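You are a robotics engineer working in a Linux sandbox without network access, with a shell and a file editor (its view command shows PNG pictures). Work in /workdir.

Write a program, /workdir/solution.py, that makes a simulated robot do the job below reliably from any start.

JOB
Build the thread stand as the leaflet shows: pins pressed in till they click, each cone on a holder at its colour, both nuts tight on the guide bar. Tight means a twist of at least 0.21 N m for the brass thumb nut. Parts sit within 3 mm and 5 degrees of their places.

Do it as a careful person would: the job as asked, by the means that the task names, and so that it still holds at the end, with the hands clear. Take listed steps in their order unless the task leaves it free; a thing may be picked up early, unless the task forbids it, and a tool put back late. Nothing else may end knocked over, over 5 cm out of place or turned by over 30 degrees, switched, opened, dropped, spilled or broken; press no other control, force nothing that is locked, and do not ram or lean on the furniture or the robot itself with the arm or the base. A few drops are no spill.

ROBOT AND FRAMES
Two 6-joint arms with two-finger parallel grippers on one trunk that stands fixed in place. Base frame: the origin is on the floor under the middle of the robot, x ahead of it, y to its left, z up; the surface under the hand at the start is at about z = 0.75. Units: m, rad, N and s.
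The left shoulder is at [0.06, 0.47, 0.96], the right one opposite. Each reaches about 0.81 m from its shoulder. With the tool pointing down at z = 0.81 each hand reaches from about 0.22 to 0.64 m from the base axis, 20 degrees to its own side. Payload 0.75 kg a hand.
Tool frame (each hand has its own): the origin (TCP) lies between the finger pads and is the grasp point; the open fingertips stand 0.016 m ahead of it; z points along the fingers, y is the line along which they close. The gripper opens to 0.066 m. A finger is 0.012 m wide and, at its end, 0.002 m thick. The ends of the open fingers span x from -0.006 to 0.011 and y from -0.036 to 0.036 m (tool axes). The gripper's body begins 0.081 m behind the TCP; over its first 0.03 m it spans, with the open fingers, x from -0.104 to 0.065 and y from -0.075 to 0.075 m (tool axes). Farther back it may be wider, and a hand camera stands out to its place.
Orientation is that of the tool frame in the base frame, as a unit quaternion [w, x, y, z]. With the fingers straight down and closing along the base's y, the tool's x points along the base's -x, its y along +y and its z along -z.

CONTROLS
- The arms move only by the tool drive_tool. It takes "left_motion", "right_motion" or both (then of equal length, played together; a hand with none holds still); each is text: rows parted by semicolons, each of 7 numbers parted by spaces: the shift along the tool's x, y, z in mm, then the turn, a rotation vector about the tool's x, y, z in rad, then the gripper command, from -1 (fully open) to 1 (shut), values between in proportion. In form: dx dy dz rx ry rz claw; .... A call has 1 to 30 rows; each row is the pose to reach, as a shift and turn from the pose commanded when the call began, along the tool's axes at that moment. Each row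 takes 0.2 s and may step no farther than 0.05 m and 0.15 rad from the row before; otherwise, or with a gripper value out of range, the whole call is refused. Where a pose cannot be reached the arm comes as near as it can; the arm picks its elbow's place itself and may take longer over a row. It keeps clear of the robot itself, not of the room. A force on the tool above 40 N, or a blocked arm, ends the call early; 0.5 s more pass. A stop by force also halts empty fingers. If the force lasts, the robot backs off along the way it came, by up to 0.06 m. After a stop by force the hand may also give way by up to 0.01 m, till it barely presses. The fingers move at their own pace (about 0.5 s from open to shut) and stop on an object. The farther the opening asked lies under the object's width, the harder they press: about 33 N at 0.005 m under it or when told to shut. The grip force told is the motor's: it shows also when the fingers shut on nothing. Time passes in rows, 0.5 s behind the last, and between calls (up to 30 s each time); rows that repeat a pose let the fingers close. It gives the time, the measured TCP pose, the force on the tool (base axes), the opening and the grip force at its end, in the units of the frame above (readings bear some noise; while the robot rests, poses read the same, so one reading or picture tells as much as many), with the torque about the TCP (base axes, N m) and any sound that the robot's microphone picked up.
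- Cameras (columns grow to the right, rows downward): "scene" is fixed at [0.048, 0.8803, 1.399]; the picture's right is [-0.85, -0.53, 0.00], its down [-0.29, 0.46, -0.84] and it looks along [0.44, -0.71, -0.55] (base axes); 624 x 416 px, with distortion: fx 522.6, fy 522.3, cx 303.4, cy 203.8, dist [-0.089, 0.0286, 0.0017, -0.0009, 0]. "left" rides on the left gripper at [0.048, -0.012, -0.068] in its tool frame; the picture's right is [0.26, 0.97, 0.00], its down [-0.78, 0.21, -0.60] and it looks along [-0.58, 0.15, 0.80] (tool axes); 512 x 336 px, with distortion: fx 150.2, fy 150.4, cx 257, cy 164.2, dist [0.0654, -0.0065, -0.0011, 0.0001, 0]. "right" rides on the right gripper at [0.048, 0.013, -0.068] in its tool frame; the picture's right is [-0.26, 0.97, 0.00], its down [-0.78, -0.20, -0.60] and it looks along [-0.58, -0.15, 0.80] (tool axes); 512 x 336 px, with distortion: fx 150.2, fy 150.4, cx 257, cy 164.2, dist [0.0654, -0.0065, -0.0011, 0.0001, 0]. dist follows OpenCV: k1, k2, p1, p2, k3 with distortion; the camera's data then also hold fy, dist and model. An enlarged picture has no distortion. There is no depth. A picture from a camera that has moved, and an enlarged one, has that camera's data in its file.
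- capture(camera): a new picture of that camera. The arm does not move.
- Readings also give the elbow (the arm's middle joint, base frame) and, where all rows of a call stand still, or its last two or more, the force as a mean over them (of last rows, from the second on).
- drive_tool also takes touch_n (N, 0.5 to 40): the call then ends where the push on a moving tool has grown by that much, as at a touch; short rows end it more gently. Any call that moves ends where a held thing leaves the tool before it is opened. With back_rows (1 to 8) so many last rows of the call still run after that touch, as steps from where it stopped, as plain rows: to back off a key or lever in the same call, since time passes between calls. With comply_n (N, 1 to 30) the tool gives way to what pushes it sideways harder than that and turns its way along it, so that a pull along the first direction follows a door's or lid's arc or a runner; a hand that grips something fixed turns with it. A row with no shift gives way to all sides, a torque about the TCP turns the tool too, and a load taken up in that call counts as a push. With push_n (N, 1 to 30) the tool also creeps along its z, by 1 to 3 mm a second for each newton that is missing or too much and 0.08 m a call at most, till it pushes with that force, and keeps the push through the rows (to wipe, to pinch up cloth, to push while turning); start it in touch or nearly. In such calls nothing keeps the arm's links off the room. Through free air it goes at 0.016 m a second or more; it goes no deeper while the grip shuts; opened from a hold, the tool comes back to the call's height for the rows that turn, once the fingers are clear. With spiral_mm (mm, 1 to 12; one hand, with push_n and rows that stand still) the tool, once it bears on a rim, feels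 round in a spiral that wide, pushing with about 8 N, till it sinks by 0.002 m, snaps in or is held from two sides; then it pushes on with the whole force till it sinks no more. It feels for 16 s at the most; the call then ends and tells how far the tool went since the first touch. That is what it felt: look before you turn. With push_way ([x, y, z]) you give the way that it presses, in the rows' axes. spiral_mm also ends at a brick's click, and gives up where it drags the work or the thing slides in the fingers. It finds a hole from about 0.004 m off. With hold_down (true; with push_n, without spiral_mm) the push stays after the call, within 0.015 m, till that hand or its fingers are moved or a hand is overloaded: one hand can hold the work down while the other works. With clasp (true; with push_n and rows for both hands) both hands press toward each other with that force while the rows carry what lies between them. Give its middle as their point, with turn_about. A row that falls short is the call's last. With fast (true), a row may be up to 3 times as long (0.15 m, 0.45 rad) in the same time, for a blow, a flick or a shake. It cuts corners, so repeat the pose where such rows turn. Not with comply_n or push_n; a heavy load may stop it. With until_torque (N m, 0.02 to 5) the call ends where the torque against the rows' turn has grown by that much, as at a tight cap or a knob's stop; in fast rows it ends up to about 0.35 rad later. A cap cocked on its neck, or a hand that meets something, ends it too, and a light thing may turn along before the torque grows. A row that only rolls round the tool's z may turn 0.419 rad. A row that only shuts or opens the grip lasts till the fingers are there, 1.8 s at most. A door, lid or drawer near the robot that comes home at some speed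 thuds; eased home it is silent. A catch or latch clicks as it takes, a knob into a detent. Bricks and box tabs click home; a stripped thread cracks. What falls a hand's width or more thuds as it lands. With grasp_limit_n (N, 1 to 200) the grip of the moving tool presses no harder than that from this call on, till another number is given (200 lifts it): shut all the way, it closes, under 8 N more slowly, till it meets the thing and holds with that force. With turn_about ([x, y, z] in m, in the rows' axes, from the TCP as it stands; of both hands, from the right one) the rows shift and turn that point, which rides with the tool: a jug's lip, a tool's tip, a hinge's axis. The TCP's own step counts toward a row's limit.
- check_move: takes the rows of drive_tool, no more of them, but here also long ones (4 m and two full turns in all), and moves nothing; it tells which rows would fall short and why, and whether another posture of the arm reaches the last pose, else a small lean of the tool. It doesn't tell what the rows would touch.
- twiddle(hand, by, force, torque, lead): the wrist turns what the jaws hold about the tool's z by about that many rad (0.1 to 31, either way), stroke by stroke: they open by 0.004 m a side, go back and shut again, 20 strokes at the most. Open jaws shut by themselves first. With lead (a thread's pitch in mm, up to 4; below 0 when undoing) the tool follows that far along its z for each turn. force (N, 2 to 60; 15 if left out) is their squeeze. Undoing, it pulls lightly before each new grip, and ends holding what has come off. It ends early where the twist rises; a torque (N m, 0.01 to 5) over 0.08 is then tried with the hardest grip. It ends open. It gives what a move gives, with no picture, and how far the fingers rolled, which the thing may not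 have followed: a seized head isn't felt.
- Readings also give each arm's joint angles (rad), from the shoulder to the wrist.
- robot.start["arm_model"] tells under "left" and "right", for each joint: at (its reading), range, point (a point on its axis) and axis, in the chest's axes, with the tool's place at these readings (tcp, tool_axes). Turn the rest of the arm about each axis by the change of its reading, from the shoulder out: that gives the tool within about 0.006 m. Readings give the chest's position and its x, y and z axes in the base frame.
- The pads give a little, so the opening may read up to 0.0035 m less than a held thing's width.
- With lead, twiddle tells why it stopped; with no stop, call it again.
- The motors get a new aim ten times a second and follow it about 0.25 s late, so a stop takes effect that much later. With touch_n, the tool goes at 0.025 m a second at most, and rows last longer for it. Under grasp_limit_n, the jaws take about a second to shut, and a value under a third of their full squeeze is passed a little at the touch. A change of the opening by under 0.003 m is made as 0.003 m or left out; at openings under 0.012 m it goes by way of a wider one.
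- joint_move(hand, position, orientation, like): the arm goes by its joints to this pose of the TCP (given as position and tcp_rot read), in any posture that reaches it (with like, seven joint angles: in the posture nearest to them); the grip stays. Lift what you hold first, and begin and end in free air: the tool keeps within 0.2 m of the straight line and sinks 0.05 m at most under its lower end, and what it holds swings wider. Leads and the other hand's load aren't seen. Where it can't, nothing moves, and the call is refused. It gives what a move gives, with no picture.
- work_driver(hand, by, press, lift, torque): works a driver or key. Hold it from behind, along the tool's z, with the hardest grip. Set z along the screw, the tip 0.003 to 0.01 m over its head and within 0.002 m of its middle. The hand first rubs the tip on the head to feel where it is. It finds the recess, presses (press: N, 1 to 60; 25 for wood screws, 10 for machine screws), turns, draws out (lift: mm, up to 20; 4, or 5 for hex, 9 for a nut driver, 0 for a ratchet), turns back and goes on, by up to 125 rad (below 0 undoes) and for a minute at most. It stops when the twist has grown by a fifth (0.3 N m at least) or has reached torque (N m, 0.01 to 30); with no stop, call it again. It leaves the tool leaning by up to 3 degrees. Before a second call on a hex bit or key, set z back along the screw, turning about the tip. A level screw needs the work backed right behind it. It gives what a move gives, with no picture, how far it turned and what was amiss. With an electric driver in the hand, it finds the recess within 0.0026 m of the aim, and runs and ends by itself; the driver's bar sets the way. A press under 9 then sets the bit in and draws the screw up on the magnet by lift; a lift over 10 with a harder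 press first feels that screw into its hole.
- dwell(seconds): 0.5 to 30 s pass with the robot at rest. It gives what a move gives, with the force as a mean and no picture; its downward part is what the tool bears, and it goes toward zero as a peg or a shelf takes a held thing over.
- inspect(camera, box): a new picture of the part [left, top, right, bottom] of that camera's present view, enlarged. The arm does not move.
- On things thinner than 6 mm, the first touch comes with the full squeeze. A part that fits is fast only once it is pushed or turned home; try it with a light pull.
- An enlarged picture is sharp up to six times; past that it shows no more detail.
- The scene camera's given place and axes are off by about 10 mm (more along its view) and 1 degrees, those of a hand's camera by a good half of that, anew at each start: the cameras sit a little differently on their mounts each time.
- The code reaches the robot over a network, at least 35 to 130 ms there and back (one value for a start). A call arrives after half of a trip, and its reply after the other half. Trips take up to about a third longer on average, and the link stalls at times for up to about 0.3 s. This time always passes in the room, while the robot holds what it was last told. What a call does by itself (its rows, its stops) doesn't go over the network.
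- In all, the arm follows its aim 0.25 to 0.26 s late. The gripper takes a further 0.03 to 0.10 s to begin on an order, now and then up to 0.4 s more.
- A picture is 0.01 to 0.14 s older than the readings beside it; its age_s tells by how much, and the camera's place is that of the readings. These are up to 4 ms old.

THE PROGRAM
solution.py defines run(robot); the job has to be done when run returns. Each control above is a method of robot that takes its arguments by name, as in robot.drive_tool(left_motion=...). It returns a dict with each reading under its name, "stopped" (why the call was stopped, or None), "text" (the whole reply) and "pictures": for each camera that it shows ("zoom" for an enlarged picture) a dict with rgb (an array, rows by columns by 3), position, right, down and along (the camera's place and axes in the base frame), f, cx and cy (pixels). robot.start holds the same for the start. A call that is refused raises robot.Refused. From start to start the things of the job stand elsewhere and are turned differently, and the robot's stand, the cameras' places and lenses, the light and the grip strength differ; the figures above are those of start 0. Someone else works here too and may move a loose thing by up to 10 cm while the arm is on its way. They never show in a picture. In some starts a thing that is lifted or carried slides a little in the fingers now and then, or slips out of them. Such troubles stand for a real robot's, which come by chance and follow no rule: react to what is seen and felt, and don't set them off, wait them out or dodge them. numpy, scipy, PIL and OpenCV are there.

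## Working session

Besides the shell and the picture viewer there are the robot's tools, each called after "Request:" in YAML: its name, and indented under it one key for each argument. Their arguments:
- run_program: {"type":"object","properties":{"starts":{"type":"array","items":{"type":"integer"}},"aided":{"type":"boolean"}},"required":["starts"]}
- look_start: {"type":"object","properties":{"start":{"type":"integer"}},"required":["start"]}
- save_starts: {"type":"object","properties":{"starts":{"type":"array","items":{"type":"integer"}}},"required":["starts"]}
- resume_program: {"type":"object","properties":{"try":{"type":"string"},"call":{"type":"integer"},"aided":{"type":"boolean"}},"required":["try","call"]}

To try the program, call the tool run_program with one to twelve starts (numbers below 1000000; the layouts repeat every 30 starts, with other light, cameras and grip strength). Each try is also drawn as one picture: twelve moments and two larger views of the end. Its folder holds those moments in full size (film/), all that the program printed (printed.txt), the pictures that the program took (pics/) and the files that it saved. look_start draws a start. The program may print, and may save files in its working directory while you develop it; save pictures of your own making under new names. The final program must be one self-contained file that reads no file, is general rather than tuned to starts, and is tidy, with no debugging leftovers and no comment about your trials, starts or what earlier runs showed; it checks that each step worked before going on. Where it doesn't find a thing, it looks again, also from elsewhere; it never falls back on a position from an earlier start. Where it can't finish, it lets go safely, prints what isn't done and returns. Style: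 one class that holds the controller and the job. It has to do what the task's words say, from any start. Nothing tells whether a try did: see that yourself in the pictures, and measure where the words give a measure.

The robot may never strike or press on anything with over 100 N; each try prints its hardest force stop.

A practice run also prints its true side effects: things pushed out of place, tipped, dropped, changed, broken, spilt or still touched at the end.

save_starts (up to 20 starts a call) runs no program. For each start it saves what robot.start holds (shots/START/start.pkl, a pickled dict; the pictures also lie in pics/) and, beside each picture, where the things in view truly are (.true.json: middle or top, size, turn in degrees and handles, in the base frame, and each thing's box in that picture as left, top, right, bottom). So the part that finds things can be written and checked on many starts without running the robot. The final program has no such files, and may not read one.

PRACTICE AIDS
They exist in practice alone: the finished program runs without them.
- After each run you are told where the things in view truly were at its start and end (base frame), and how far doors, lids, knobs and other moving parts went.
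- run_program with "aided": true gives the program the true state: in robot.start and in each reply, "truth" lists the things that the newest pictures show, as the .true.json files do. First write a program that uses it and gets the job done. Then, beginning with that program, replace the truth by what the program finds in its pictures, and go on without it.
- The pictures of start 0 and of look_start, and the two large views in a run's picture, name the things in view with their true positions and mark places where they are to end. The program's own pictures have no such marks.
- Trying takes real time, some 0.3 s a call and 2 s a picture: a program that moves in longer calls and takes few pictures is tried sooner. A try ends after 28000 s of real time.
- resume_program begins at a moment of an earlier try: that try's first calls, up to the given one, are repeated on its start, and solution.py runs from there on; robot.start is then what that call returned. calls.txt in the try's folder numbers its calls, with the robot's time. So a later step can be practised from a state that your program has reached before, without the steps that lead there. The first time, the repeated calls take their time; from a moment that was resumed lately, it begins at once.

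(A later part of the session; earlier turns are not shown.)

Request:
run_program:
  starts: [0]

```text
start 0: the program ran to its end; ended at 6 s after 8 calls; force stops 0; side effects: none; picture: runs/005_start0/film.png
truly, at the start (base frame, m): thread stand base middle [0.552, 0.068, 0.778], turned 83.0 degrees; cone holder middle [0.352, 0.316, 0.779], turned -89.0 degrees; red thread cone middle [0.511, 0.408, 0.811], turned -89.0 degrees; cone holder middle [0.432, 0.317, 0.779], turned -89.0 degrees; yellow thread cone middle [0.351, 0.406, 0.811], turned -89.0 degrees; cone holder middle [0.512, 0.318, 0.779], turned -89.0 degrees; green thread cone middle [0.581, 0.538, 0.772], turned 10.0 degrees; cone holder middle [0.598, 0.295, 0.779], turned 15.0 degrees; blue thread cone middle [0.504, 0.512, 0.803], turned -177.0 degrees; square mast middle [0.417, -0.32, 0.861], turned -91.0 degrees; square mast middle [0.417, -0.384, 0.861], turned -91.0 degrees; thread guide bar middle [0.312, -0.255, 0.772], turned -91.0 degrees; spool pin middle [0.419, -0.124, 0.8], turned -91.0 degrees; spool pin middle [0.419, -0.169, 0.8], turned -91.0 degrees; spool pin middle [0.418, -0.214, 0.8], turned -91.0 degrees; spool pin middle [0.418, -0.259, 0.8], turned -91.0 degrees
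truly, at the end (base frame, m): thread stand base middle [0.552, 0.068, 0.778], turned 83.0 degrees; cone holder middle [0.352, 0.316, 0.779], turned -89.0 degrees; red thread cone middle [0.511, 0.408, 0.811], turned -89.0 degrees; cone holder middle [0.432, 0.317, 0.779], turned -89.0 degrees; yellow thread cone middle [0.351, 0.406, 0.811], turned -89.0 degrees; cone holder middle [0.512, 0.318, 0.779], turned -89.0 degrees; green thread cone middle [0.581, 0.538, 0.772], turned 10.0 degrees; cone holder middle [0.598, 0.295, 0.779], turned 15.0 degrees; blue thread cone middle [0.504, 0.512, 0.803], turned -177.0 degrees; square mast middle [0.417, -0.32, 0.861], turned -91.0 degrees; square mast middle [0.417, -0.384, 0.861], turned -91.0 degrees; thread guide bar middle [0.312, -0.255, 0.772], turned -91.0 degrees; spool pin middle [0.419, -0.124, 0.8], turned -91.0 degrees; spool pin middle [0.419, -0.169, 0.8], turned -91.0 degrees; spool pin middle [0.418, -0.214, 0.8], turned -91.0 degrees; spool pin middle [0.418, -0.259, 0.8], turned -91.0 degrees
9, 'left_gripper_force': 0.1, 'left_joint angles': [0.258, 0.007, 0.0, 1.545, 0.0, 1.609, 0.255], 'left_elbow': [0.1201, 0.4539, 1.26], 'right_position': [0.3479, -0.0996, 0.9353], 'right_tcp_rot': [-0.01, -0.003, 1.0, -0.013], 'right_ft_force': [5.8, 7.4, 0.3], 'right_moment': [-0.09, 0.13, -0.04], 'right_finger_gap': 0.0659, 'right_gripper_force': 0.1, 'right_joint angles': [0.909, 0.449, 0.0, 1.354, 0.002, 1.372, 0.902], 'right_elbow': [0.173, -0.325, 1.2041], 'chest position': [0.0002, 0.0, 0.9599], 'chest axes': [[1.0, 0.0, 0.0], [0.0, 1.0, 0.0], [0.0, 0.0, 1.0]], 'pictures': []}
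time: 4.7
left_position: [0.4061, 0.3787, 1.0654]
left_tcp_rot: [-0.009, 0.001, 1.0, 0.003]
left_ft_force: [-2.4, 0.7, -1.2]
left_moment: [-0.06, -0.14, -0.02]
left_finger_gap: 0.0659
left_gripper_force: 0.1
left_joint angles: [0.258, 0.007, 0.0, 1.545, 0.0, 1.609, 0.255]
left_elbow: [0.1201, 0.4539, 1.26]
right_position: [0.3479, -0.0996, 0.9353]
right_tcp_rot: [-0.01, -0.003, 1.0, -0.013]
right_ft_force: [5.8, 7.4, 0.3]
right_moment: [-0.09, 0.13, -0.04]
right_finger_gap: 0.0659
right_gripper_force: 0.1
right_joint angles: [0.909, 0.449, 0.0, 1.354, 0.002, 1.372, 0.902]
right_elbow: [0.173, -0.325, 1.2041]
chest position: [0.0002, 0.0, 0.9599]
chest axes: [[1.0, 0.0, 0.0], [0.0, 1.0, 0.0], [0.0, 0.0, 1.0]]
wall 1.450693130493164
{'stopped': None, 'text': '..', 'taken': '', 'pictures': ['right']}
taken
wall 0.5987534523010254
{'stopped': None, 'text': '..', '5.11 times; it has an f, cx and cy of its own': '', 'pictures': ['zoom']}
5.11 times; it has an f, cx and cy of its own
wall 0.5082473754882812
{'stopped': None, 'text': '..', '3.37 times; it has an f, cx and cy of its own': '', 'pictures': ['zoom']}
3.37 times; it has an f, cx and cy of its own
wall 0.728318452835083
{'position': array([ 0.3024, -0.0855,  1.0029]), 'right': array([ 0.2499,  0.9678, -0.0289]), 'down': array([ 0.7885, -0.186 ,  0.5862]), 'along': array([ 0.562 , -0.1693, -0.8097]), 'f': 506.4, 'cx': 396.0, 'cy': 212.9, 'age_s': 0.024, 'rgb': (333, 512, 3)}
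{'stopped': None, 'text': '..', '1.06 times; it has an f, cx and cy of its own': '', 'pictures': ['zoom']}
1.06 times; it has an f, cx and cy of its own
wall 0.5330238342285156
{'position': array([ 0.3024, -0.0855,  1.0029]), 'right': array([ 0.2499,  0.9678, -0.0289]), 'down': array([ 0.7885, -0.186 ,  0.5862]), 'along': array([ 0.562 , -0.1693, -0.8097]), 'f': 158.6, 'cx': 256.9, 'cy': 162.5, 'age_s': 0.031, 'rgb': (333, 512, 3)}
['Refused', 'start']
```

```bash
cd /workdir; cut -c1-420 runs/005_start0/printed.txt | grep -v '^left_\|^chest' | head -60; cat runs/005_start0/calls.txt; ls runs/005_start0/pics; du -sh runs; df -h /workdir
```

```text
{'stopped': None, 'text': '..', 'time': 1.2, 'left_position': [0.4059, 0.3787, 1.0652], 'left_tcp_rot': [-0.009, 0.001, 1.0, 0.003], 'left_ft_force': [-2.5, 0.4, -1.8], 'left_moment': [-0.08, -0.14, 0.02], 'left_finger_gap': 0.0659, 'left_gripper_force': 0.1, 'left_joint angles': [0.258, 0.007, 0.0, 1.546, 0.0, 1.607, 0.255], 'left_elbow': [0.1189, 0.4541, 1.26], 'right_position': [0.347, -0.0218, 1.0236], 'right_tcp
time: 1.2
right_position: [0.347, -0.0218, 1.0236]
right_tcp_rot: [-0.005, -0.002, 1.0, -0.008]
right_ft_force: [-6.5, -11.0, -5.5]
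right_moment: [0.14, -0.01, 0.03]
right_finger_gap: 0.0659
right_gripper_force: 0.1
right_joint angles: [1.0, 0.75, 0.0, 0.536, 0.002, 1.874, 0.997]
right_elbow: [0.1938, -0.2608, 1.1391]
right joints allow a turn about the tool's z of: [1.92, -4.014]
wall 0.9917068481445312
None
{'stopped': None, 'text': '..', 'time': 2.8, 'left_position': [0.406, 0.3787, 1.0653], 'left_tcp_rot': [-0.009, 0.001, 1.0, 0.003], 'left_ft_force': [-2.1, 0.6, -2.0], 'left_mean force': [-2.94, 0.81, -2.06], 'left_moment': [-0.02, -0.15, 0.02], 'left_finger_gap': 0.0659, 'left_gripper_force': 0.1, 'left_joint angles': [0.258, 0.007, 0.0, 1.546, 0.0, 1.607, 0.255], 'left_elbow': [0.1189, 0.4541, 1.26], 'right_positio
time: 2.8
right_position: [0.3472, -0.0215, 1.0237]
right_tcp_rot: [-0.005, -0.002, 1.0, -0.007]
right_ft_force: [-6.5, -11.1, -3.8]
right_mean force: [-7.0, -10.83, -4.75]
right_moment: [0.13, -0.09, -0.02]
right_finger_gap: 0.0659
right_gripper_force: 0.1
right_joint angles: [1.0, 0.752, 0.0, 0.532, 0.002, 1.876, 0.997]
right_elbow: [0.194, -0.261, 1.1379]
wall 1.1903398036956787
{'stopped': None, 'text': '..', 'right hand would fall short': 'row 1 (row 1: the arm is stretched; short by 0.304 m and 0.0 rad; no clear posture reaches the last pose from here)', 'pictures': []}
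right hand would fall short: row 1 (row 1: the arm is stretched; short by 0.304 m and 0.0 rad; no clear posture reaches the last pose from here)
wall 0.19104313850402832
{'stopped': None, 'text': '..', 'time': 4.7, 'left_position': [0.4061, 0.3787, 1.0654], 'left_tcp_rot': [-0.009, 0.001, 1.0, 0.003], 'left_ft_force': [-2.4, 0.7, -1.2], 'left_moment': [-0.06, -0.14, -0.02], 'left_finger_gap': 0.0659, 'left_gripper_force': 0.1, 'left_joint angles': [0.258, 0.007, 0.0, 1.545, 0.0, 1.609, 0.255], 'left_elbow': [0.1201, 0.4539, 1.26], 'right_position': [0.3479, -0.0996, 0.9353], 'right_t
time: 4.7
right_position: [0.3479, -0.0996, 0.9353]
right_tcp_rot: [-0.01, -0.003, 1.0, -0.013]
right_ft_force: [5.8, 7.4, 0.3]
right_moment: [-0.09, 0.13, -0.04]
right_finger_gap: 0.0659
right_gripper_force: 0.1
right_joint angles: [0.909, 0.449, 0.0, 1.354, 0.002, 1.372, 0.902]
right_elbow: [0.173, -0.325, 1.2041]
wall 1.450693130493164
{'stopped': None, 'text': '..', 'taken': '', 'pictures': ['right']}
taken
wall 0.5987534523010254
{'stopped': None, 'text': '..', '5.11 times; it has an f, cx and cy of its own': '', 'pictures': ['zoom']}
5.11 times; it has an f, cx and cy of its own
wall 0.5082473754882812
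{'stopped': None, 'text': '..', '3.37 times; it has an f, cx and cy of its own': '', 'pictures': ['zoom']}
3.37 times; it has an f, cx and cy of its own
wall 0.728318452835083
{'position': array([ 0.3024, -0.0855,  1.0029]), 'right': array([ 0.2499,  0.9678, -0.0289]), 'down': array([ 0.7885, -0.186 ,  0.5862]), 'along': array([ 0.562 , -0.1693, -0.8097]), 'f': 506.4, 'cx': 396.0, 'cy': 212.9, 'age_s': 0.024, 'rgb': (333, 512, 3)}
{'stopped': None, 'text': '..', '1.06 times; it has an f, cx and cy of its own': '', 'pictures': ['zoom']}
1.06 times; it has an f, cx and cy of its own
wall 0.5330238342285156
{'position': array([ 0.3024, -0.0855,  1.0029]), 'right': array([ 0.2499,  0.9678, -0.0289]), 'down': array([ 0.7885, -0.186 ,  0.5862]), 'along': array([ 0.562 , -0.1693, -0.8097]), 'f': 158.6, 'cx': 256.9, 'cy': 162.5, 'age_s': 0.031, 'rgb': (333, 512, 3)}
['Refused', 'start']
1 1.2 s drive_tool
2 2.8 s dwell
3 3.0 s check_move
4 4.7 s joint_move
5 4.9 s capture
6 5.0 s inspect
7 5.3 s inspect
8 5.4 s inspect
000_left.json
000_left.png
000_right.json
000_right.png
000_scene.json
000_scene.png
005_right.json
005_right.png
006_zoom.json
006_zoom.png
008_zoom.json
008_zoom.png
009_zoom.json
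009_zoom.png
17M	runs
Filesystem      Size  Used Avail Use% Mounted on
/dev/vda        252G  1.5G   80G   2% /
```

```bash
cd /workdir; mkdir -p dev; cat > dev/lib0.py <<'EOF'
import numpy as np, pickle, os, time
from scipy.spatial.transform import Rotation as Rot
def q2R(q): return Rot.from_quat([q[1],q[2],q[3],q[0]]).as_matrix()
def R2q(R):
    q=Rot.from_matrix(R).as_quat(); return [q[3],q[0],q[1],q[2]]
def rv(v): return Rot.from_rotvec(v).as_matrix()
DOWN=np.diag([-1.,1,-1])
def ori(yaw=0,pitch=0,side=0):
    """yaw: heading of the hand (deg); pitch: fingers lean away from the robot (deg)"""
    return rv([0,0,np.radians(yaw)])@rv([0,-np.radians(pitch),0])@rv([np.radians(side),0,0])@DOWN
class Dev:
    def __init__(s,robot):
        s.r=robot; s.last=robot.start; s.grip={'left':-1,'right':-1}; s.log=[]
    def pose(s,h): return np.array(s.last[h+'_position']),q2R(s.last[h+'_tcp_rot'])
    def upd(s,r):
        if 'left_position' in r: s.last=r
        if r.get('stopped'): print('STOPPED',r['stopped'])
        return r
    def rel(s,h,dp,dw=(0,0,0),grip=None,step=0.035,hold=0,**kw):
        """dp, dw in base axes"""
        p,R=s.pose(h)
        if grip is not None: s.grip[h]=grip
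        d=R.T@np.array(dp,float); w=R.T@np.array(dw,float)
        n=int(max(1,np.ceil(np.linalg.norm(d)/step),np.ceil(np.linalg.norm(w)/0.13)))
        assert n+hold<=30
        rows=[list(d*1000*min(1,(i+1)/n))+list(w*min(1,(i+1)/n))+[s.grip[h]] for i in range(n+hold)]
        txt='; '.join(' '.join(f'{v:.4f}' for v in r) for r in rows)
        return s.upd(s.r.drive_tool(**{h+'_motion':txt},**kw))
    def go(s,h,p1,R1,n=1,**kw):
        for i in range(n):
            p,R=s.pose(h)
            r=s.rel(h,np.array(p1)-p,Rot.from_matrix(R1@R.T).as_rotvec(),**kw)
        return r
    def snap(s,cam,box=None,tag=''):
        if box is None: r=s.r.capture(camera=cam); p=r['pictures'][cam]
        else: r=s.r.inspect(camera=cam,box=[int(b) for b in box]); p=r['pictures']['zoom']
        s.log.append(dict(cam=cam,box=box,tag=tag,pic=p,truth=r.get('truth'),read={k:v for k,v in s.last.items() if k not in('pictures','truth')}))
        return p
    def state(s,h,msg=''):
        p,R=s.pose(h); L=s.last
        print(msg,np.round(p*1000,1),np.round(np.degrees(Rot.from_matrix(R@DOWN.T).as_rotvec()),2),'F',L[h+'_ft_force'],L.get(h+'_mean force'),'M',L[h+'_moment'],'gap',L[h+'_finger_gap'],L[h+'_gripper_force'])
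    def save(s,name='log.pkl'):
        pickle.dump(dict(start=s.r.start,log=s.log),open(name,'wb'))
EOF
cat > dev/e1.py <<'EOF'
def run(robot):
    print(os.getcwd(), os.listdir('.'))
    d=Dev(robot)
    d.go('left',[0.3,0.4,1.08],ori(0))
    h='right'
    rng=np.random.default_rng(0)
    for (x,y,z,yaw,pitch) in [(0.40,-0.10,0.95,0,0),(0.40,-0.10,0.95,45,0),(0.36,-0.07,0.95,90,0),(0.42,-0.07,0.90,0,0),(0.40,-0.06,0.85,45,0),(0.42,-0.14,0.85,0,0),
         (0.40,-0.12,1.0,20,0),(0.40,-0.15,0.9,90,0),(0.32,-0.12,0.9,45,20),(0.35,-0.06,0.9,45,30),(0.40,-0.06,0.9,45,-15),(0.40,-0.10,0.95,-30,0),(0.40,-0.10,0.95,0,0),(0.30,-0.0,0.9,0,0),(0.45,-0.18,0.9,70,0)]:
        d.go(h,[x,y,z],ori(yaw,pitch),n=2); d.state(h)
        d.snap(h)
        d.snap(h,[128,40,384,208])
    # small moves
    for k in range(4):
      for dp in ([0.002,0,0],[0,0.002,0],[0,0,0.002]):
        d.rel(h,dp); d.state(h,str(dp))
    for k in range(4):
      for dp in ([-0.002,0,0],[0,-0.002,0],[0,0,-0.002]):
        d.rel(h,dp); d.state(h,str(dp))
    d.save()
EOF
cat dev/lib0.py dev/e1.py > solution.py
```

```text
(no output)
```

Request:
run_program:
  starts: [18]
  aided: true

```text
start 18: the program ran to its end; ended at 63 s after 85 calls; force stops 0; side effects: none; picture: runs/006_start18/film.png
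truly, at the start (base frame, m): thread stand base middle [0.391, -0.046, 0.778], turned -89.0 degrees; cone holder middle [0.24, 0.175, 0.779], turned -90.0 degrees; red thread cone middle [0.347, 0.267, 0.811], turned -46.0 degrees; cone holder middle [0.32, 0.175, 0.779], turned -90.0 degrees; yellow thread cone middle [0.24, 0.265, 0.811], turned -90.0 degrees; cone holder middle [0.4, 0.175, 0.779], turned -90.0 degrees; green thread cone middle [0.516, 0.321, 0.807], turned 74.0 degrees; cone holder middle [0.517, 0.168, 0.779], turned -2.0 degrees; blue thread cone middle [0.244, 0.367, 0.803], turned 16.0 degrees; square mast middle [0.323, -0.5, 0.861], turned -96.0 degrees; square mast middle [0.317, -0.563, 0.861], turned -96.0 degrees; thread guide bar middle [0.224, -0.425, 0.772], turned -96.0 degrees; spool pin middle [0.343, -0.305, 0.8], turned -96.0 degrees; spool pin middle [0.339, -0.349, 0.8], turned -96.0 degrees; spool pin middle [0.334, -0.394, 0.8], turned -96.0 degrees; spool pin middle [0.329, -0.439, 0.8], turned -96.0 degrees
truly, at the end (base frame, m): thread stand base middle [0.391, -0.046, 0.778], turned -89.0 degrees; cone holder middle [0.24, 0.175, 0.779], turned -90.0 degrees; red thread cone middle [0.347, 0.267, 0.811], turned -46.0 degrees; cone holder middle [0.32, 0.175, 0.779], turned -90.0 degrees; yellow thread cone middle [0.24, 0.265, 0.811], turned -90.0 degrees; cone holder middle [0.4, 0.175, 0.779], turned -90.0 degrees; green thread cone middle [0.516, 0.321, 0.807], turned 74.0 degrees; cone holder middle [0.517, 0.168, 0.779], turned -2.0 degrees; blue thread cone middle [0.244, 0.367, 0.803], turned 16.0 degrees; square mast middle [0.323, -0.5, 0.861], turned -96.0 degrees; square mast middle [0.317, -0.563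, 0.861], turned -96.0 degrees; thread guide bar middle [0.224, -0.425, 0.772], turned -96.0 degrees; spool pin middle [0.343, -0.305, 0.8], turned -96.0 degrees; spool pin middle [0.339, -0.349, 0.8], turned -96.0 degrees; spool pin middle [0.334, -0.394, 0.8], turned -96.0 degrees; spool pin middle [0.329, -0.439, 0.8], turned -96.0 degrees
0, 0] [ 452.  -178.7  902.6] [ 0.   -0.24 70.3 ] F [-2.3, -2.0, -2.8] None M [0.14, -0.11, -0.02] gap 0.0659 0.0
[0, 0.002, 0] [ 453.9 -176.9  906.4] [ 0.   -0.73 70.37] F [-3.5, -2.5, -1.4] None M [0.16, -0.15, 0.02] gap 0.0659 0.1
[0, 0, 0.002] [ 453.4 -177.3  906.5] [ 0.   -0.37 70.37] F [-1.9, -2.1, -1.9] None M [0.14, -0.13, -0.01] gap 0.0659 0.1
[0.002, 0, 0] [ 455.4 -175.6  910.3] [ 0.   -0.85 70.46] F [-5.5, -4.0, -1.4] None M [0.19, -0.11, -0.03] gap 0.0659 0.1
[0, 0.002, 0] [ 456.2 -174.8  912.2] [ 0.   -1.1  70.46] F [-5.7, -4.0, -0.4] None M [0.12, -0.12, -0.01] gap 0.0659 0.0
[0, 0, 0.002] [ 456.1 -174.8  913.5] [ 0.12 -0.98 70.46] F [-5.5, -4.0, -1.1] None M [0.17, -0.07, -0.02] gap 0.0659 0.0
[0.002, 0, 0] [ 457.6 -173.9  915.2] [ 0.   -1.1  70.37] F [-5.9, -5.3, -1.3] None M [0.11, -0.12, 0.0] gap 0.0659 0.1
[0, 0.002, 0] [ 458.6 -173.5  915.9] [ 0.   -1.22 70.37] F [-5.5, -5.2, -1.1] None M [0.16, -0.11, 0.01] gap 0.0659 0.0
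[0, 0, 0.002] [ 458.5 -173.4  916.3] [ 0.   -1.1  70.37] F [-5.8, -3.4, -0.9] None M [0.13, -0.13, 0.0] gap 0.0659 0.0
[-0.002, 0, 0] [ 457.4 -171.9  916.1] [ 0.   -1.1  70.37] F [-1.3, 0.3, 0.9] None M [0.04, -0.02, 0.02] gap 0.0659 0.0
[0, -0.002, 0] [ 457.1 -172.2  915.7] [ 0.   -1.1  70.46] F [2.9, 1.9, 1.6] None M [-0.02, 0.14, -0.03] gap 0.0659 0.0
[0, 0, -0.002] [ 456.1 -173.   913. ] [ 0.   -0.86 70.37] F [2.9, 2.8, 1.1] None M [-0.08, 0.15, -0.03] gap 0.0659 0.0
[-0.002, 0, 0] [ 454.7 -173.8  911. ] [ 0.   -0.49 70.37] F [5.9, 3.1, 1.6] None M [-0.03, 0.13, -0.03] gap 0.0659 0.0
[0, -0.002, 0] [ 453.8 -174.7  908.9] [ 0.   -0.24 70.37] F [6.1, 4.1, 0.0] None M [-0.07, 0.17, -0.03] gap 0.0659 0.1
[0, 0, -0.002] [ 454.1 -174.7  908.2] [-0.12 -0.49 70.46] F [5.2, 5.0, 0.7] None M [-0.1, 0.15, -0.02] gap 0.0659 0.0
[-0.002, 0, 0] [ 453.  -175.4  905.8] [ 0.   -0.24 70.46] F [6.2, 4.9, -0.4] None M [-0.07, 0.15, -0.04] gap 0.0659 0.1
[0, -0.002, 0] [ 451.6 -176.4  903.6] [-0.12 -0.12 70.46] F [6.9, 5.6, 0.0] None M [-0.1, 0.12, 0.03] gap 0.0659 0.1
[0, 0, -0.002] [ 451.1 -176.9  902.5] [ 0.    0.   70.46] F [7.9, 5.8, -1.6] None M [-0.09, 0.11, 0.0] gap 0.0659 0.0
[-0.002, 0, 0] [ 450.3 -177.6  901.4] [-0.12  0.12 70.46] F [7.5, 5.5, -0.2] None M [-0.07, 0.13, 0.0] gap 0.0659 0.1
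[0, -0.002, 0] [ 449.  -178.5  901.4] [-0.12  0.12 70.46] F [6.2, 4.8, -1.4] None M [-0.16, 0.13, -0.04] gap 0.0659 0.0
[0, 0, -0.002] [ 449.6 -178.1  901.6] [ 0.   -0.12 70.46] F [6.9, 4.8, 0.2] None M [-0.09, 0.15, -0.02] gap 0.0659 0.1
```

```bash
cd /workdir; ls . runs runs/006_start18; head -20 runs/006_start18/printed.txt | cut -c1-200; ls runs/006_start18/pics | head -20
```

```text
.:
dev
pics
runs
shots
solution.py
start0
truth.txt
v

runs:
003_start0
004_start1
005_start0
006_start18

runs/006_start18:
calls.txt
film
film.png
log.pkl
pics
printed.txt
solution.py
/workdir/runs/006_start18 ['.link', 'solution.py', 'printed.txt', 'pics']
 [400.6 -98.6 951.7] [ 0.23 -0.11  0.  ] F [-1.7, -1.3, 0.2] None M [-0.14, 0.09, -0.02] gap 0.0659 0.1
 [ 399.9 -100.7  946.5] [-0.12  0.24 45.28] F [1.9, 2.1, -0.1] None M [0.1, 0.02, -0.02] gap 0.0659 0.1
 [361.1 -69.9 946.7] [-0.13  0.51 90.16] F [4.5, 6.0, -0.9] None M [0.11, -0.13, 0.0] gap 0.0659 0.1
 [418.8 -69.6 900.2] [0.11 0.   0.  ] F [-5.0, -5.3, 0.1] None M [-0.12, 0.09, -0.02] gap 0.0659 0.1
 [400.4 -60.2 846.9] [-0.12  0.24 44.92] F [0.7, 1.8, 0.4] None M [0.1, -0.1, -0.01] gap 0.0659 0.1
 [ 418.7 -140.1  849.6] [0. 0. 0.] F [3.9, 4.1, -2.1] None M [0.05, -0.06, -0.02] gap 0.0659 0.1
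 [ 399.4 -119.4 1006.4] [ 0.35 -0.69 20.04] F [-1.1, -2.2, -3.2] None M [0.14, -0.09, 0.03] gap 0.0659 0.2
 [ 399.6 -150.   900. ] [-0.13 -0.25 90.  ] F [4.0, 2.3, 0.5] None M [-0.05, 0.18, -0.01] gap 0.0659 0.1
 [ 318.9 -119.6  898.4] [  7.56 -18.91  44.55] F [3.5, 5.5, -1.4] None M [-0.12, 0.13, -0.04] gap 0.0659 0.0
 [351.7 -59.9 899.2] [ 11.78 -28.67  43.77] F [-1.6, -4.4, 0.3] None M [0.05, 0.06, -0.03] gap 0.0659 0.2
 [400.6 -57.7 899.5] [-6.02 14.39 44.84] F [2.4, 3.3, 0.0] None M [-0.12, 0.1, -0.02] gap 0.0659 0.0
 [ 400.7 -102.1  949.5] [  0.23  -0.12 -30.27] F [5.9, 6.0, 0.6] None M [-0.06, 0.07, 0.03] gap 0.0659 0.0
 [399.4 -99.8 954.2] [ 0.23 -0.34  0.23] F [-4.3, -4.3, -2.4] None M [0.08, -0.15, 0.01] gap 0.0659 0.1
 [298.9   1.3 899.4] [ 0.   -0.23  0.34] F [-3.9, -7.5, -0.6] None M [-0.14, 0.08, 0.01] gap 0.0659 0.1
 [ 451.5 -179.3  899.6] [ 0.   -0.12 70.3 ] F [7.0, 5.5, -1.9] None M [0.03, 0.02, 0.0] gap 0.0659 0.1
[0.002, 0, 0] [ 451.4 -179.3  899.7] [ 0.   -0.12 70.3 ] F [4.7, 2.0, -1.8] None M [0.05, 0.0, -0.05] gap 0.0659 0.1
[0, 0.002, 0] [ 451.4 -179.3  899.8] [ 0.   -0.12 70.3 ] F [-1.4, -1.9, -2.5] None M [0.11, -0.11, -0.03] gap 0.0659 0.1
[0, 0, 0.002] [ 451.1 -179.6  900.4] [ 0.   0.  70.3] F [-0.1, -1.2, -3.4] None M [0.17, -0.13, -0.04] gap 0.0659 0.0
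[0.002, 0, 0] [ 452.  -178.7  902.6] [ 0.   -0.24 70.3 ] F [-2.3, -2.0, -2.8] None M [0.14, -0.11, -0.02] gap 0.0659 0.0
000_left.json
000_left.png
000_right.json
000_right.png
000_scene.json
000_scene.png
004_right.json
004_right.png
005_zoom.json
005_zoom.png
009_right.json
009_right.png
010_zoom.json
010_zoom.png
013_right.json
013_right.png
014_zoom.json
014_zoom.png
018_right.json
018_right.png
```

```bash
cd /workdir; cat > dev/mont.py <<'EOF'
import cv2,numpy as np,sys,pickle
def mont(ims,cols,out,scale=1.0,labels=None):
    ims=[cv2.resize(i,None,fx=scale,fy=scale,interpolation=cv2.INTER_CUBIC if scale>1 else cv2.INTER_AREA) if scale!=1 else i.copy() for i in ims]
    H=max(i.shape[0] for i in ims);W=max(i.shape[1] for i in ims)
    rows=(len(ims)+cols-1)//cols
    o=np.zeros((rows*H,cols*W,3),np.uint8)
    for k,i in enumerate(ims):
        i=np.ascontiguousarray(i)
        cv2.putText(i,str(labels[k]) if labels else str(k),(4,16),0,0.55,(0,255,255),2)
        o[k//cols*H:k//cols*H+i.shape[0],k%cols*W:k%cols*W+i.shape[1]]=i
    cv2.imwrite(out,o)
def bgr(p): return np.ascontiguousarray(p['rgb'][:,:,::-1])
EOF
python3 -c "
import sys; sys.path.insert(0,'dev')
from mont import *
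L=pickle.load(open('runs/006_start18/log.pkl','rb'))['log']
mont([bgr(L[i]['pic']) for i in (0,1,2,3,8,9,14,15,18,19,20,21)],4,'v/a.png',0.9)
"
```

```text
(no output)
```

View /workdir/v/a.png

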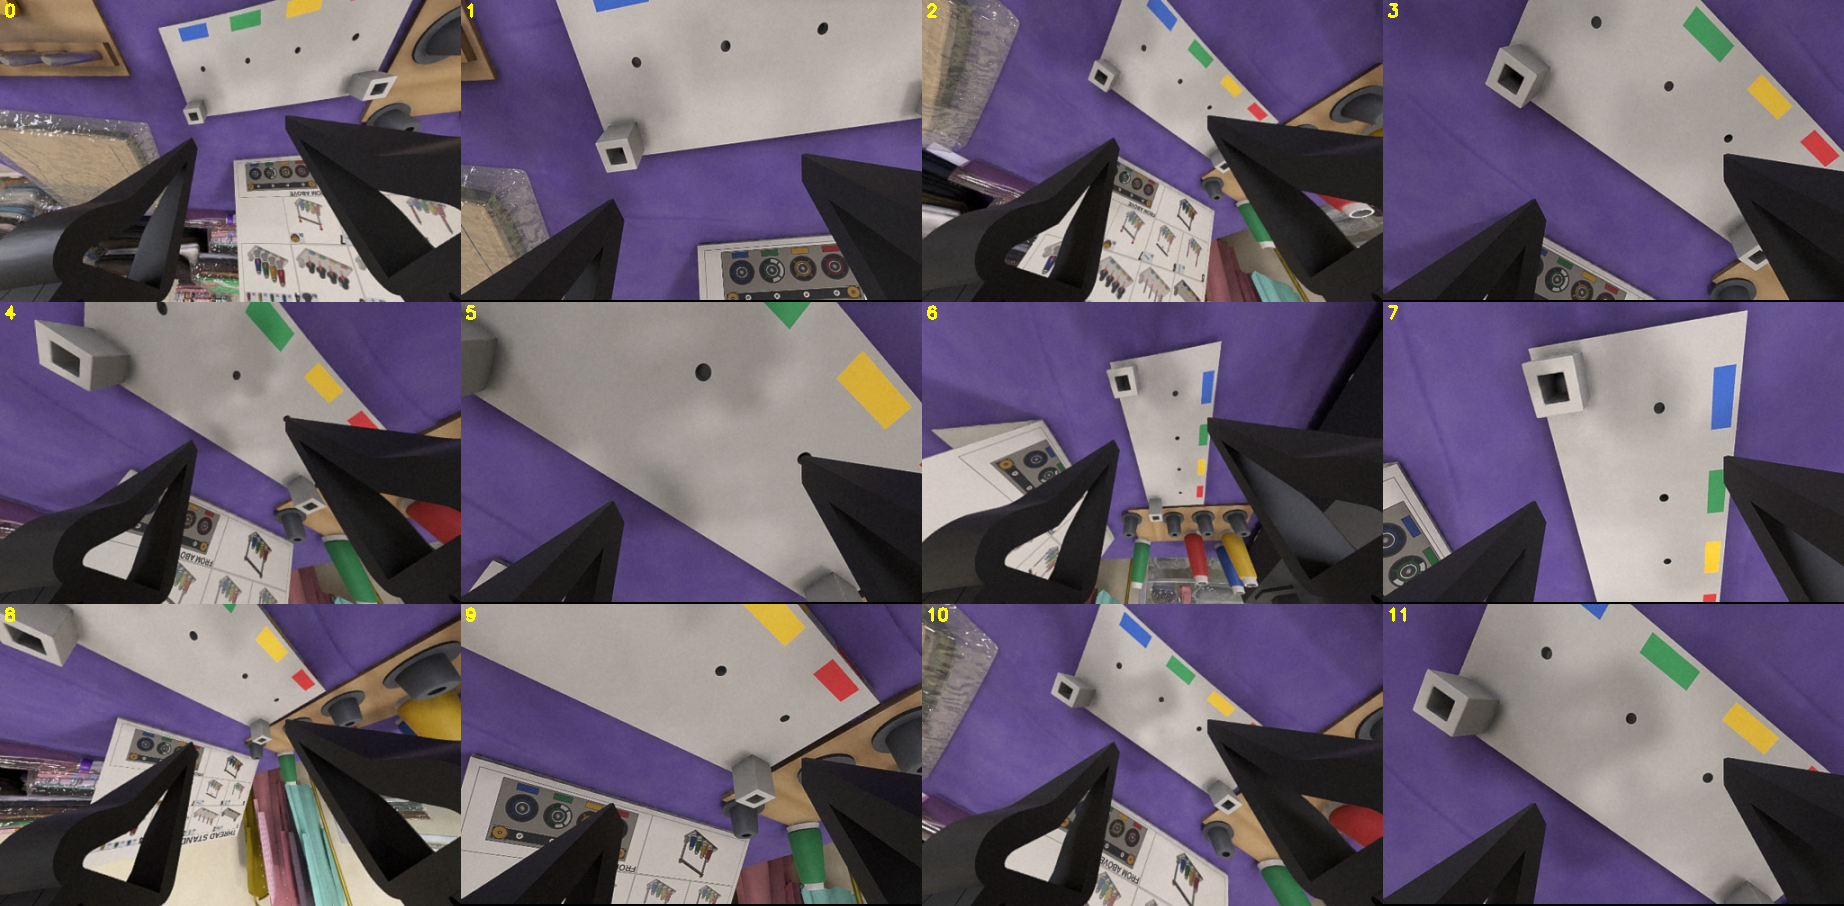

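```bash
cd /workdir; cat > dev/vis0.py <<'EOF'
import numpy as np, cv2, json, pickle
from scipy.spatial.transform import Rotation as Rot
from scipy.optimize import least_squares
from scipy import ndimage
def rv(v): return Rot.from_rotvec(v).as_matrix()
def T(R=np.eye(3),p=(0,0,0)):
    M=np.eye(4);M[:3,:3]=R;M[:3,3]=p;return M
def se(v): return T(rv(v[3:6]),v[:3])
def unse(M): return np.r_[M[:3,3],Rot.from_matrix(M[:3,:3]).as_rotvec()]
def ap(M,P): return np.asarray(P)@M[:3,:3].T+M[:3,3]
inv=np.linalg.inv
class Cam:
    def __init__(s,p):
        s.rgb=p['rgb']; s.f=p['f']; s.fy=p.get('fy',p['f']); s.cx=p['cx']; s.cy=p['cy']
        s.dist=np.array(p.get('dist',np.zeros(5)),float)
        R=np.array([p['right'],p['down'],p['along']]).T
        u,_,vt=np.linalg.svd(R); s.T=T(u@vt,p['position'])
        s.K=np.array([[s.f,0,s.cx],[0,s.fy,s.cy],[0,0,1]])
        s.img=s.rgb.astype(np.float32)
    def pc(s,Q):
        z=np.maximum(Q[...,2],1e-4);x=Q[...,0]/z;y=Q[...,1]/z
        k1,k2,p1,p2,k3=s.dist; r2=np.minimum(x*x+y*y,5); d=1+k1*r2+k2*r2*r2
        return np.stack([s.f*(x*d+2*p1*x*y+p2*(r2+2*x*x))+s.cx,s.fy*(y*d+p1*(r2+2*y*y)+2*p2*x*y)+s.cy],-1)
    def proj(s,P,Tc=None): return s.pc(ap(inv(s.T if Tc is None else Tc),P))
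    def ray(s,uv):
        uv=np.asarray(uv,float).reshape(-1,1,2)
        n=cv2.undistortPointsIter(uv,s.K,s.dist,None,None,(3,50,1e-9))[:,0]
        return np.c_[n,np.ones(len(n))]
    def plane(s,uv,z,Tc=None):
        Tc=s.T if Tc is None else Tc
        d=s.ray(uv)@Tc[:3,:3].T; o=Tc[:3,3]
        return o+d*((z-o[2])/d[:,2])[:,None]
def loadpic(path):
    j=json.load(open(path.replace('.png','.json'))); j['rgb']=cv2.imread(path)[:,:,::-1].copy(); return j
def sample(img,uv):
    uv=np.asarray(uv,np.float32)
    return cv2.remap(img,np.ascontiguousarray(uv[...,0]),np.ascontiguousarray(uv[...,1]),cv2.INTER_LINEAR,borderMode=cv2.BORDER_REPLICATE)
def ortho(c,Tc,z,x0,x1,y0,y1,res):
    X,Y=np.meshgrid(np.arange(x0,x1,res),np.arange(y1,y0,-res))
    return sample(c.rgb,c.proj(np.stack([X,Y,np.full_like(X,z)],-1),Tc))
EOF
python3 -c "
import sys; sys.path.insert(0,'dev')
from vis0 import *
c=Cam(loadpic('runs/003_start0/pics/006_zoom.png'))
uv=np.array([[28,268],[404,34],[592,108],[230,381]],float)
P=np.array([[.155,-.067,0],[-.155,-.067,0],[-.155,.067,0],[.155,.067,0]])
ok,r,t=cv2.solvePnP(P,uv,c.K,None)
M=T(rv(r[:,0]),t[:,0]);Tc=inv(M)
print(c.proj(P,Tc)-uv)
for n,q in dict(h=[[1676,509],[1597,562],[1511,620],[1418,683]],red=[[1586,490],[1625,466],[1647,476],[1608,501]],yel=[[1504,542],[1546,516],[1568,527],[1526,555]],gr=[[1415,599],[1461,570],[1484,582],[1438,612]],bl=[[1319,661],[1369,629],[1392,641],[1342,674]]).items():
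    print(n,np.round(c.plane(np.array(q)-[1248,414],0,Tc)*1000,1).tolist())
for z in (0.038,0.04,0.042,0.044):
  print(z,np.round(c.plane(np.array([[1429,688],[1470,667],[1511,689],[1472,713],[1449,690],[1470,678],[1491,690],[1470,703]])-[1248,414],z,Tc)*1000,1)[:,:2].tolist())
for z in (-.012,-.014,-.016): print(z,c.plane([[1478-1248,815-414]],z,Tc))
"
```

```text
[[ 0.12371094  1.71669257]
 [-0.48532198 -1.92620615]
 [ 0.54786997  1.90143181]
 [-0.18948235 -1.67272048]]
h [[-107.6, -13.4, 0.0], [-35.7, -13.5, 0.0], [36.7, -13.4, 0.0], [108.9, -13.1, 0.0]]
red [[-90.6, -65.3, 0.0], [-126.5, -64.8, 0.0], [-125.8, -48.0, 0.0], [-89.4, -48.2, 0.0]]
yel [[-18.2, -65.3, 0.0], [-54.1, -64.9, 0.0], [-53.1, -48.1, 0.0], [-16.0, -47.5, 0.0]]
gr [[54.7, -65.0, 0.0], [18.1, -64.8, 0.0], [18.9, -47.7, 0.0], [55.9, -47.5, 0.0]]
bl [[127.4, -64.3, -0.0], [90.5, -64.4, 0.0], [90.7, -48.0, 0.0], [127.9, -47.6, -0.0]]
0.038 [[145.7, 29.0], [120.7, 32.6], [121.5, 59.0], [147.3, 57.3], [140.9, 37.2], [127.4, 38.5], [128.2, 52.3], [142.1, 51.5]]
0.04 [[147.7, 30.8], [122.8, 34.5], [123.5, 60.8], [149.3, 59.0], [142.8, 39.0], [129.4, 40.3], [130.2, 54.1], [144.1, 53.2]]
0.042 [[149.7, 32.6], [124.8, 36.3], [125.6, 62.5], [151.2, 60.8], [144.8, 40.8], [131.4, 42.1], [132.2, 55.9], [146.1, 55.0]]
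0.044 [[151.6, 34.5], [126.9, 38.1], [127.6, 64.3], [153.2, 62.5], [146.8, 42.7], [133.4, 43.9], [134.2, 57.6], [148.0, 56.8]]
-0.012 [[ 0.15609373  0.06789752 -0.012     ]]
-0.014 [[ 0.15431366  0.06631105 -0.014     ]]
-0.016 [[ 0.15253359  0.06472458 -0.016     ]]
```

```bash
cd /workdir; cat >> dev/vis0.py <<'EOF'
def seg(a,b,n,m=0.12):
    a=np.array(a,float);b=np.array(b,float);t=np.linspace(m,1-m,n)[:,None]
    return a+(b-a)*t,np.tile((b-a)/np.linalg.norm(b-a),(n,1))
def rect(cx,cy,z,hx,hy,nx,ny,sign=1,m=0.15):
    """ccw seen from above for sign=1"""
    c=[(cx-hx,cy-hy,z),(cx+hx,cy-hy,z),(cx+hx,cy+hy,z),(cx-hx,cy+hy,z)]
    o=[seg(c[i],c[(i+1)%4],(nx,ny)[i%2],m) for i in range(4)]
    return np.vstack([a for a,b in o]),sign*np.vstack([b for a,b in o])
def circ(cx,cy,z,r,n,sign=1):
    a=np.arange(n)*2*np.pi/n
    return np.c_[cx+r*np.cos(a),cy+r*np.sin(a),np.full(n,z)],sign*np.c_[-np.sin(a),np.cos(a),np.zeros(n)]
def cat(l): return np.vstack([a for a,b in l]),np.vstack([b for a,b in l])
def find_edges(feat,uv,nrm,r,sig=0.8):
    """strongest rise of feat along nrm; returns offset, strength"""
    t=np.arange(-r-2,r+2.01,0.5); tg=np.c_[-nrm[:,1],nrm[:,0]]
    pr=0
    for k in (-1,0,1): pr=pr+sample(feat,uv[:,None]+nrm[:,None]*t[None,:,None]+k*tg[:,None])/3
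    g=ndimage.gaussian_filter1d(pr,sig*2,axis=1,order=1)*2
    w=g*np.exp(-0.5*(t/(r*1.0))**2); w[:,:4]=0; w[:,-4:]=0
    pk=np.zeros_like(g,bool); pk[:,1:-1]=(g[:,1:-1]>=g[:,:-2])&(g[:,1:-1]>=g[:,2:])
    i=np.clip(np.argmax(w*pk,1),1,len(t)-2); n=np.arange(len(uv))
    a,b,c=g[n,i-1],g[n,i],g[n,i+1]
    return t[i]+0.5*0.5*(a-c)/np.minimum(a-2*b+c,-1e-6)*(b>=np.maximum(a,c)),b*(w*pk)[n,i].astype(bool)
def normals(c,P,D,Tc):
    uv=c.proj(P,Tc); t=c.proj(P+D*1e-4,Tc)-uv; t/=np.linalg.norm(t,axis=1)[:,None]+1e-12
    return uv,np.c_[t[:,1],-t[:,0]]   # points to the left of the tangent as seen in the picture
def draw(c,uv,ok=None,scale=2):
    im=cv2.resize(np.ascontiguousarray(c.rgb[:,:,::-1]),None,fx=scale,fy=scale,interpolation=cv2.INTER_CUBIC)
    for i,q in enumerate(uv):
        if abs(q).max()<3000: cv2.circle(im,tuple(int(x) for x in ((q+.5)*scale-.5)*16),int(16*1.2),(0,255,0) if ok is None or ok[i] else (0,0,255),-1,cv2.LINE_AA,4)
    return im
EOF
cat > dev/fitbase.py <<'EOF'
import sys; sys.path.insert(0,'dev')
from vis0 import *; from mont import *
names='hx hy z hole_y hole_r mark_y mark_hx mark_hy sx sy so si sz pitch'.split()
g0=np.array([155,67,14,-13,3.6,-56,18,8.5,138,49,13,7.2,56,72])/1000
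def model(g):
    hx,hy,z,hole_y,hole_r,mark_y,mark_hx,mark_hy,sx,sy,so,si,sz,pitch=g
    l=[rect(0,0,z,hx,hy,30,14,1,0.04)]
    for k in (-1.5,-.5,.5,1.5):
        l+=[rect(k*pitch,mark_y,z,mark_hx,mark_hy,6,4,-1),circ(k*pitch,hole_y,z,hole_r,12,-1)]
    for s in (-1,1): l+=[rect(s*sx,sy,sz,so,so,5,5,1),rect(s*sx,sy,sz,si,si,4,4,-1)]
    return cat(l)
def fit(c,Tc,g,rs=(14,8,4,2,2)):
    P,D=model(g); feat=c.img.min(2)
    dark=cv2.dilate(cv2.morphologyEx((c.img.max(2)<55).astype(np.uint8),cv2.MORPH_OPEN,np.ones((25,25),np.uint8)),np.ones((9,9),np.uint8))
    for r in rs:
        uv,n=normals(c,P,D,Tc); o,st=find_edges(feat,uv,n,r); q=uv+n*o[:,None]
        ok=(st>8)&(uv>4).all(1)&(uv<np.array(c.rgb.shape[1::-1])-5).all(1)&(sample(dark,q[None])[0]==0)
        x=least_squares(lambda x:((c.proj(P[ok],Tc@se(x))-q[ok])*n[ok]).sum(1),np.zeros(6),loss='cauchy',f_scale=r/5,x_scale=0.001).x
        Tc=Tc@se(x)
    e=((c.proj(P,Tc)-q)*n).sum(1)
    return Tc,q,n,ok&(abs(e)<1.5),e
def init(c,Tb,g):
    # colour marks -> coarse pose
    Tc=inv(Tb)@c.T
    best=None
    P,D=model(g)
    for dx in (-.03,0,.03):
      for dy in (-.03,0,.03):
        T0=Tc@se([0,0,0,dx,dy,0])
        r=fit(c,T0,g,(24,16,10,6,3,2))
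        if best is None or r[3].sum()>best[3].sum(): best=r
    return best
if __name__=='__main__':
    L=pickle.load(open('runs/006_start18/log.pkl','rb'))['log']
    Tb=T(rv([0,0,np.radians(-89)]),[0.391,-0.046,0.75])
    cams=[Cam(l['pic']) for l in L]; res=[]
    for i,c in enumerate(cams):
        if i%2==0: r=init(c,Tb,g0)
        else: r=fit(c,res[-1][0],g0,(5,3,2))
        res.append(r)
    g=g0.copy()
    for it in range(3):
        def f(x):
            gg=g+x[:len(g)]; P,D=model(gg); o=[(gg[[0,12]]-g0[[0,12]])*1e5]
            for i,c in enumerate(cams):
                Tc,q,n,ok,e=res[i]; o.append(((c.proj(P[ok],res[i//2*2][0]@se(x[len(g)+6*(i//2):][:6]))-q[ok])*n[ok]).sum(1))
            return np.concatenate(o)
        x=least_squares(f,np.zeros(len(g)+3*len(cams)),loss='cauchy',f_scale=0.4,x_scale=0.001,max_nfev=10).x
        g=g+x[:len(g)]
        res=[fit(c,res[i//2*2][0]@se(x[len(g)+6*(i//2):][:6]),g,(3,2)) for i,c in enumerate(cams)]
        print(dict(zip(names,np.round(g*1000,2).tolist())))
    for i,c in enumerate(cams):
        W=Tb@res[i][0]; 
        print(i,res[i][3].sum(),round(res[i][4][res[i][3]].std(),2),'dp',np.round((W[:3,3]-c.T[:3,3])*1000,1),'dw',np.round(np.degrees(Rot.from_matrix(W[:3,:3]@c.T[:3,:3].T).as_rotvec()),2),L[i]['read']['right_joint angles'] if i%2==0 else '')
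    pickle.dump([(Tb@r[0]) for r in res],open('dev/true18.pkl','wb'))
    P,D=model(g)
    mont([draw(cams[i],cams[i].proj(P,res[i][0]),res[i][3]) for i in (0,3,14,15)],2,'v/a.png',0.9)
EOF
time python3 dev/fitbase.py
```

```text
{'hx': 155.0, 'hy': 67.02, 'z': 16.45, 'hole_y': -12.95, 'hole_r': 3.61, 'mark_y': -55.94, 'mark_hx': 19.68, 'mark_hy': 6.85, 'sx': 134.82, 'sy': 47.0, 'so': 13.89, 'si': 7.26, 'sz': 56.0, 'pitch': 72.0}
{'hx': 155.0, 'hy': 67.07, 'z': 16.19, 'hole_y': -13.01, 'hole_r': 3.68, 'mark_y': -56.04, 'mark_hx': 19.82, 'mark_hy': 6.85, 'sx': 135.06, 'sy': 46.85, 'so': 13.91, 'si': 7.28, 'sz': 56.0, 'pitch': 72.02}
{'hx': 155.0, 'hy': 67.08, 'z': 16.18, 'hole_y': -13.01, 'hole_r': 3.68, 'mark_y': -56.05, 'mark_hx': 19.82, 'mark_hy': 6.85, 'sx': 135.06, 'sy': 46.84, 'so': 13.91, 'si': 7.28, 'sz': 56.0, 'pitch': 72.02}
0 229 0.13 dp [-6.2 -5.6 -0. ] dw [-2.81 -1.77  6.76] [0.829, 0.539, 0.0, 1.148, 0.002, 1.449, 0.827]
1 115 0.14 dp [-6.2 -5.8 -0.2] dw [-2.8  -1.71  6.74] 
2 217 0.12 dp [ 3.4 -7.4  2.5] dw [-2.61 -1.46  6.8 ] [0.827, 0.541, 0.0, 1.164, 0.0, 1.44, 0.035]
3 199 0.1 dp [ 2.7 -7.4  2.3] dw [-2.7  -1.6   6.82] 
4 231 0.12 dp [10.2 -2.2  4.5] dw [-2.47 -1.49  6.87] [0.925, 0.539, 0.0, 1.166, 0.0, 1.445, -0.649]
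5 194 0.11 dp [10.1 -1.9  4.5] dw [-2.62 -1.55  6.84] 
6 189 0.16 dp [-7.2 -5.1 -0.5] dw [-2.79 -1.74  6.91] [0.84, 0.714, 0.0, 1.018, 0.002, 1.41, 0.838]
7 104 0.1 dp [-7.4 -5.6 -0.5] dw [-2.69 -1.77  6.91] 
8 187 0.12 dp [ 2.  -6.8  2.2] dw [-2.48 -1.65  7.41] [0.878, 0.75, 0.0, 1.133, 0.0, 1.262, 0.094]
9 75 0.19 dp [ 2.  -6.9  2.2] dw [-2.52 -1.59  7.42] 
10 90 0.15 dp [-6.1 -5.9  0.1] dw [-2.74 -1.4   7.82] [0.744, 0.588, 0.0, 1.422, 0.0, 1.131, 0.744]
11 69 0.24 dp [-6.  -6.1 -0.2] dw [-2.74 -1.33  7.83] 
12 254 0.16 dp [-1.7 -6.7  1.1] dw [-2.93 -1.58  6.32] [0.803, 0.456, 0.0, 1.107, -0.002, 1.567, 0.454]
13 171 0.12 dp [-2.2 -7.9  0.7] dw [-2.79 -1.66  6.33] 
14 275 0.17 dp [11.8 -1.3  4.2] dw [-2.7  -0.97  7.61] [0.756, 0.452, 0.0, 1.471, -0.002, 1.213, -0.815]
15 188 0.21 dp [11.6 -1.3  4.2] dw [-2.79 -1.08  7.57] 
16 244 0.16 dp [ 4.9 -8.1 -0. ] dw [-3.12 -2.69  7.89] [0.965, 0.185, 0.0, 1.939, -0.105, 0.681, 0.25]
17 229 0.16 dp [ 4.7 -8.  -0.4] dw [-3.24 -2.74  7.86] 
18 195 0.14 dp [ 2.4 -6.7 -1.4] dw [-3.72 -3.51  7.43] [0.995, 0.311, 0.0, 1.805, -0.216, 0.52, 0.372]
19 136 0.11 dp [ 2.6 -6.2 -1.6] dw [-3.81 -3.56  7.33] 
20 229 0.15 dp [-0.9 -5.6  4.8] dw [-1.67 -0.84  5.75] [0.871, 1.037, 0.0, 0.433, 0.024, 1.937, 0.091]
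21 161 0.11 dp [-0.9 -6.   4.1] dw [-1.65 -0.83  5.77] 
22 157 0.11 dp [-10.4  -2.1  -1.1] dw [-2.82 -1.8   6.86] [0.824, 0.531, 0.0, 1.171, 0.0, 1.435, 1.351]
23 121 0.09 dp [-10.3  -2.   -1.2] dw [-2.85 -1.7   6.79] 
24 232 0.15 dp [-6.  -6.  -0.1] dw [-2.83 -1.8   6.74] [0.829, 0.529, 0.0, 1.157, 0.0, 1.449, 0.824]
25 115 0.09 dp [-6.  -6.  -0.2] dw [-2.85 -1.74  6.71] 
26 218 0.15 dp [-7.6 -7.3 -0.2] dw [-2.12 -2.43  7.04] [1.103, 0.675, 0.0, 1.091, -0.003, 1.375, 1.098]
27 223 0.15 dp [-7.9 -7.3 -0.4] dw [-2.13 -2.4   7.  ] 
28 173 0.23 dp [ 8.9 -3.9  3.3] dw [-2.84 -0.81  7.36] [0.639, 0.522, 0.0, 1.356, 0.0, 1.262, -0.588]
29 122 0.26 dp [ 8.4 -4.1  3.8] dw [-2.92 -1.01  7.4 ] 
real	0m25.270s
user	0m30.437s
sys	0m0.364s
```

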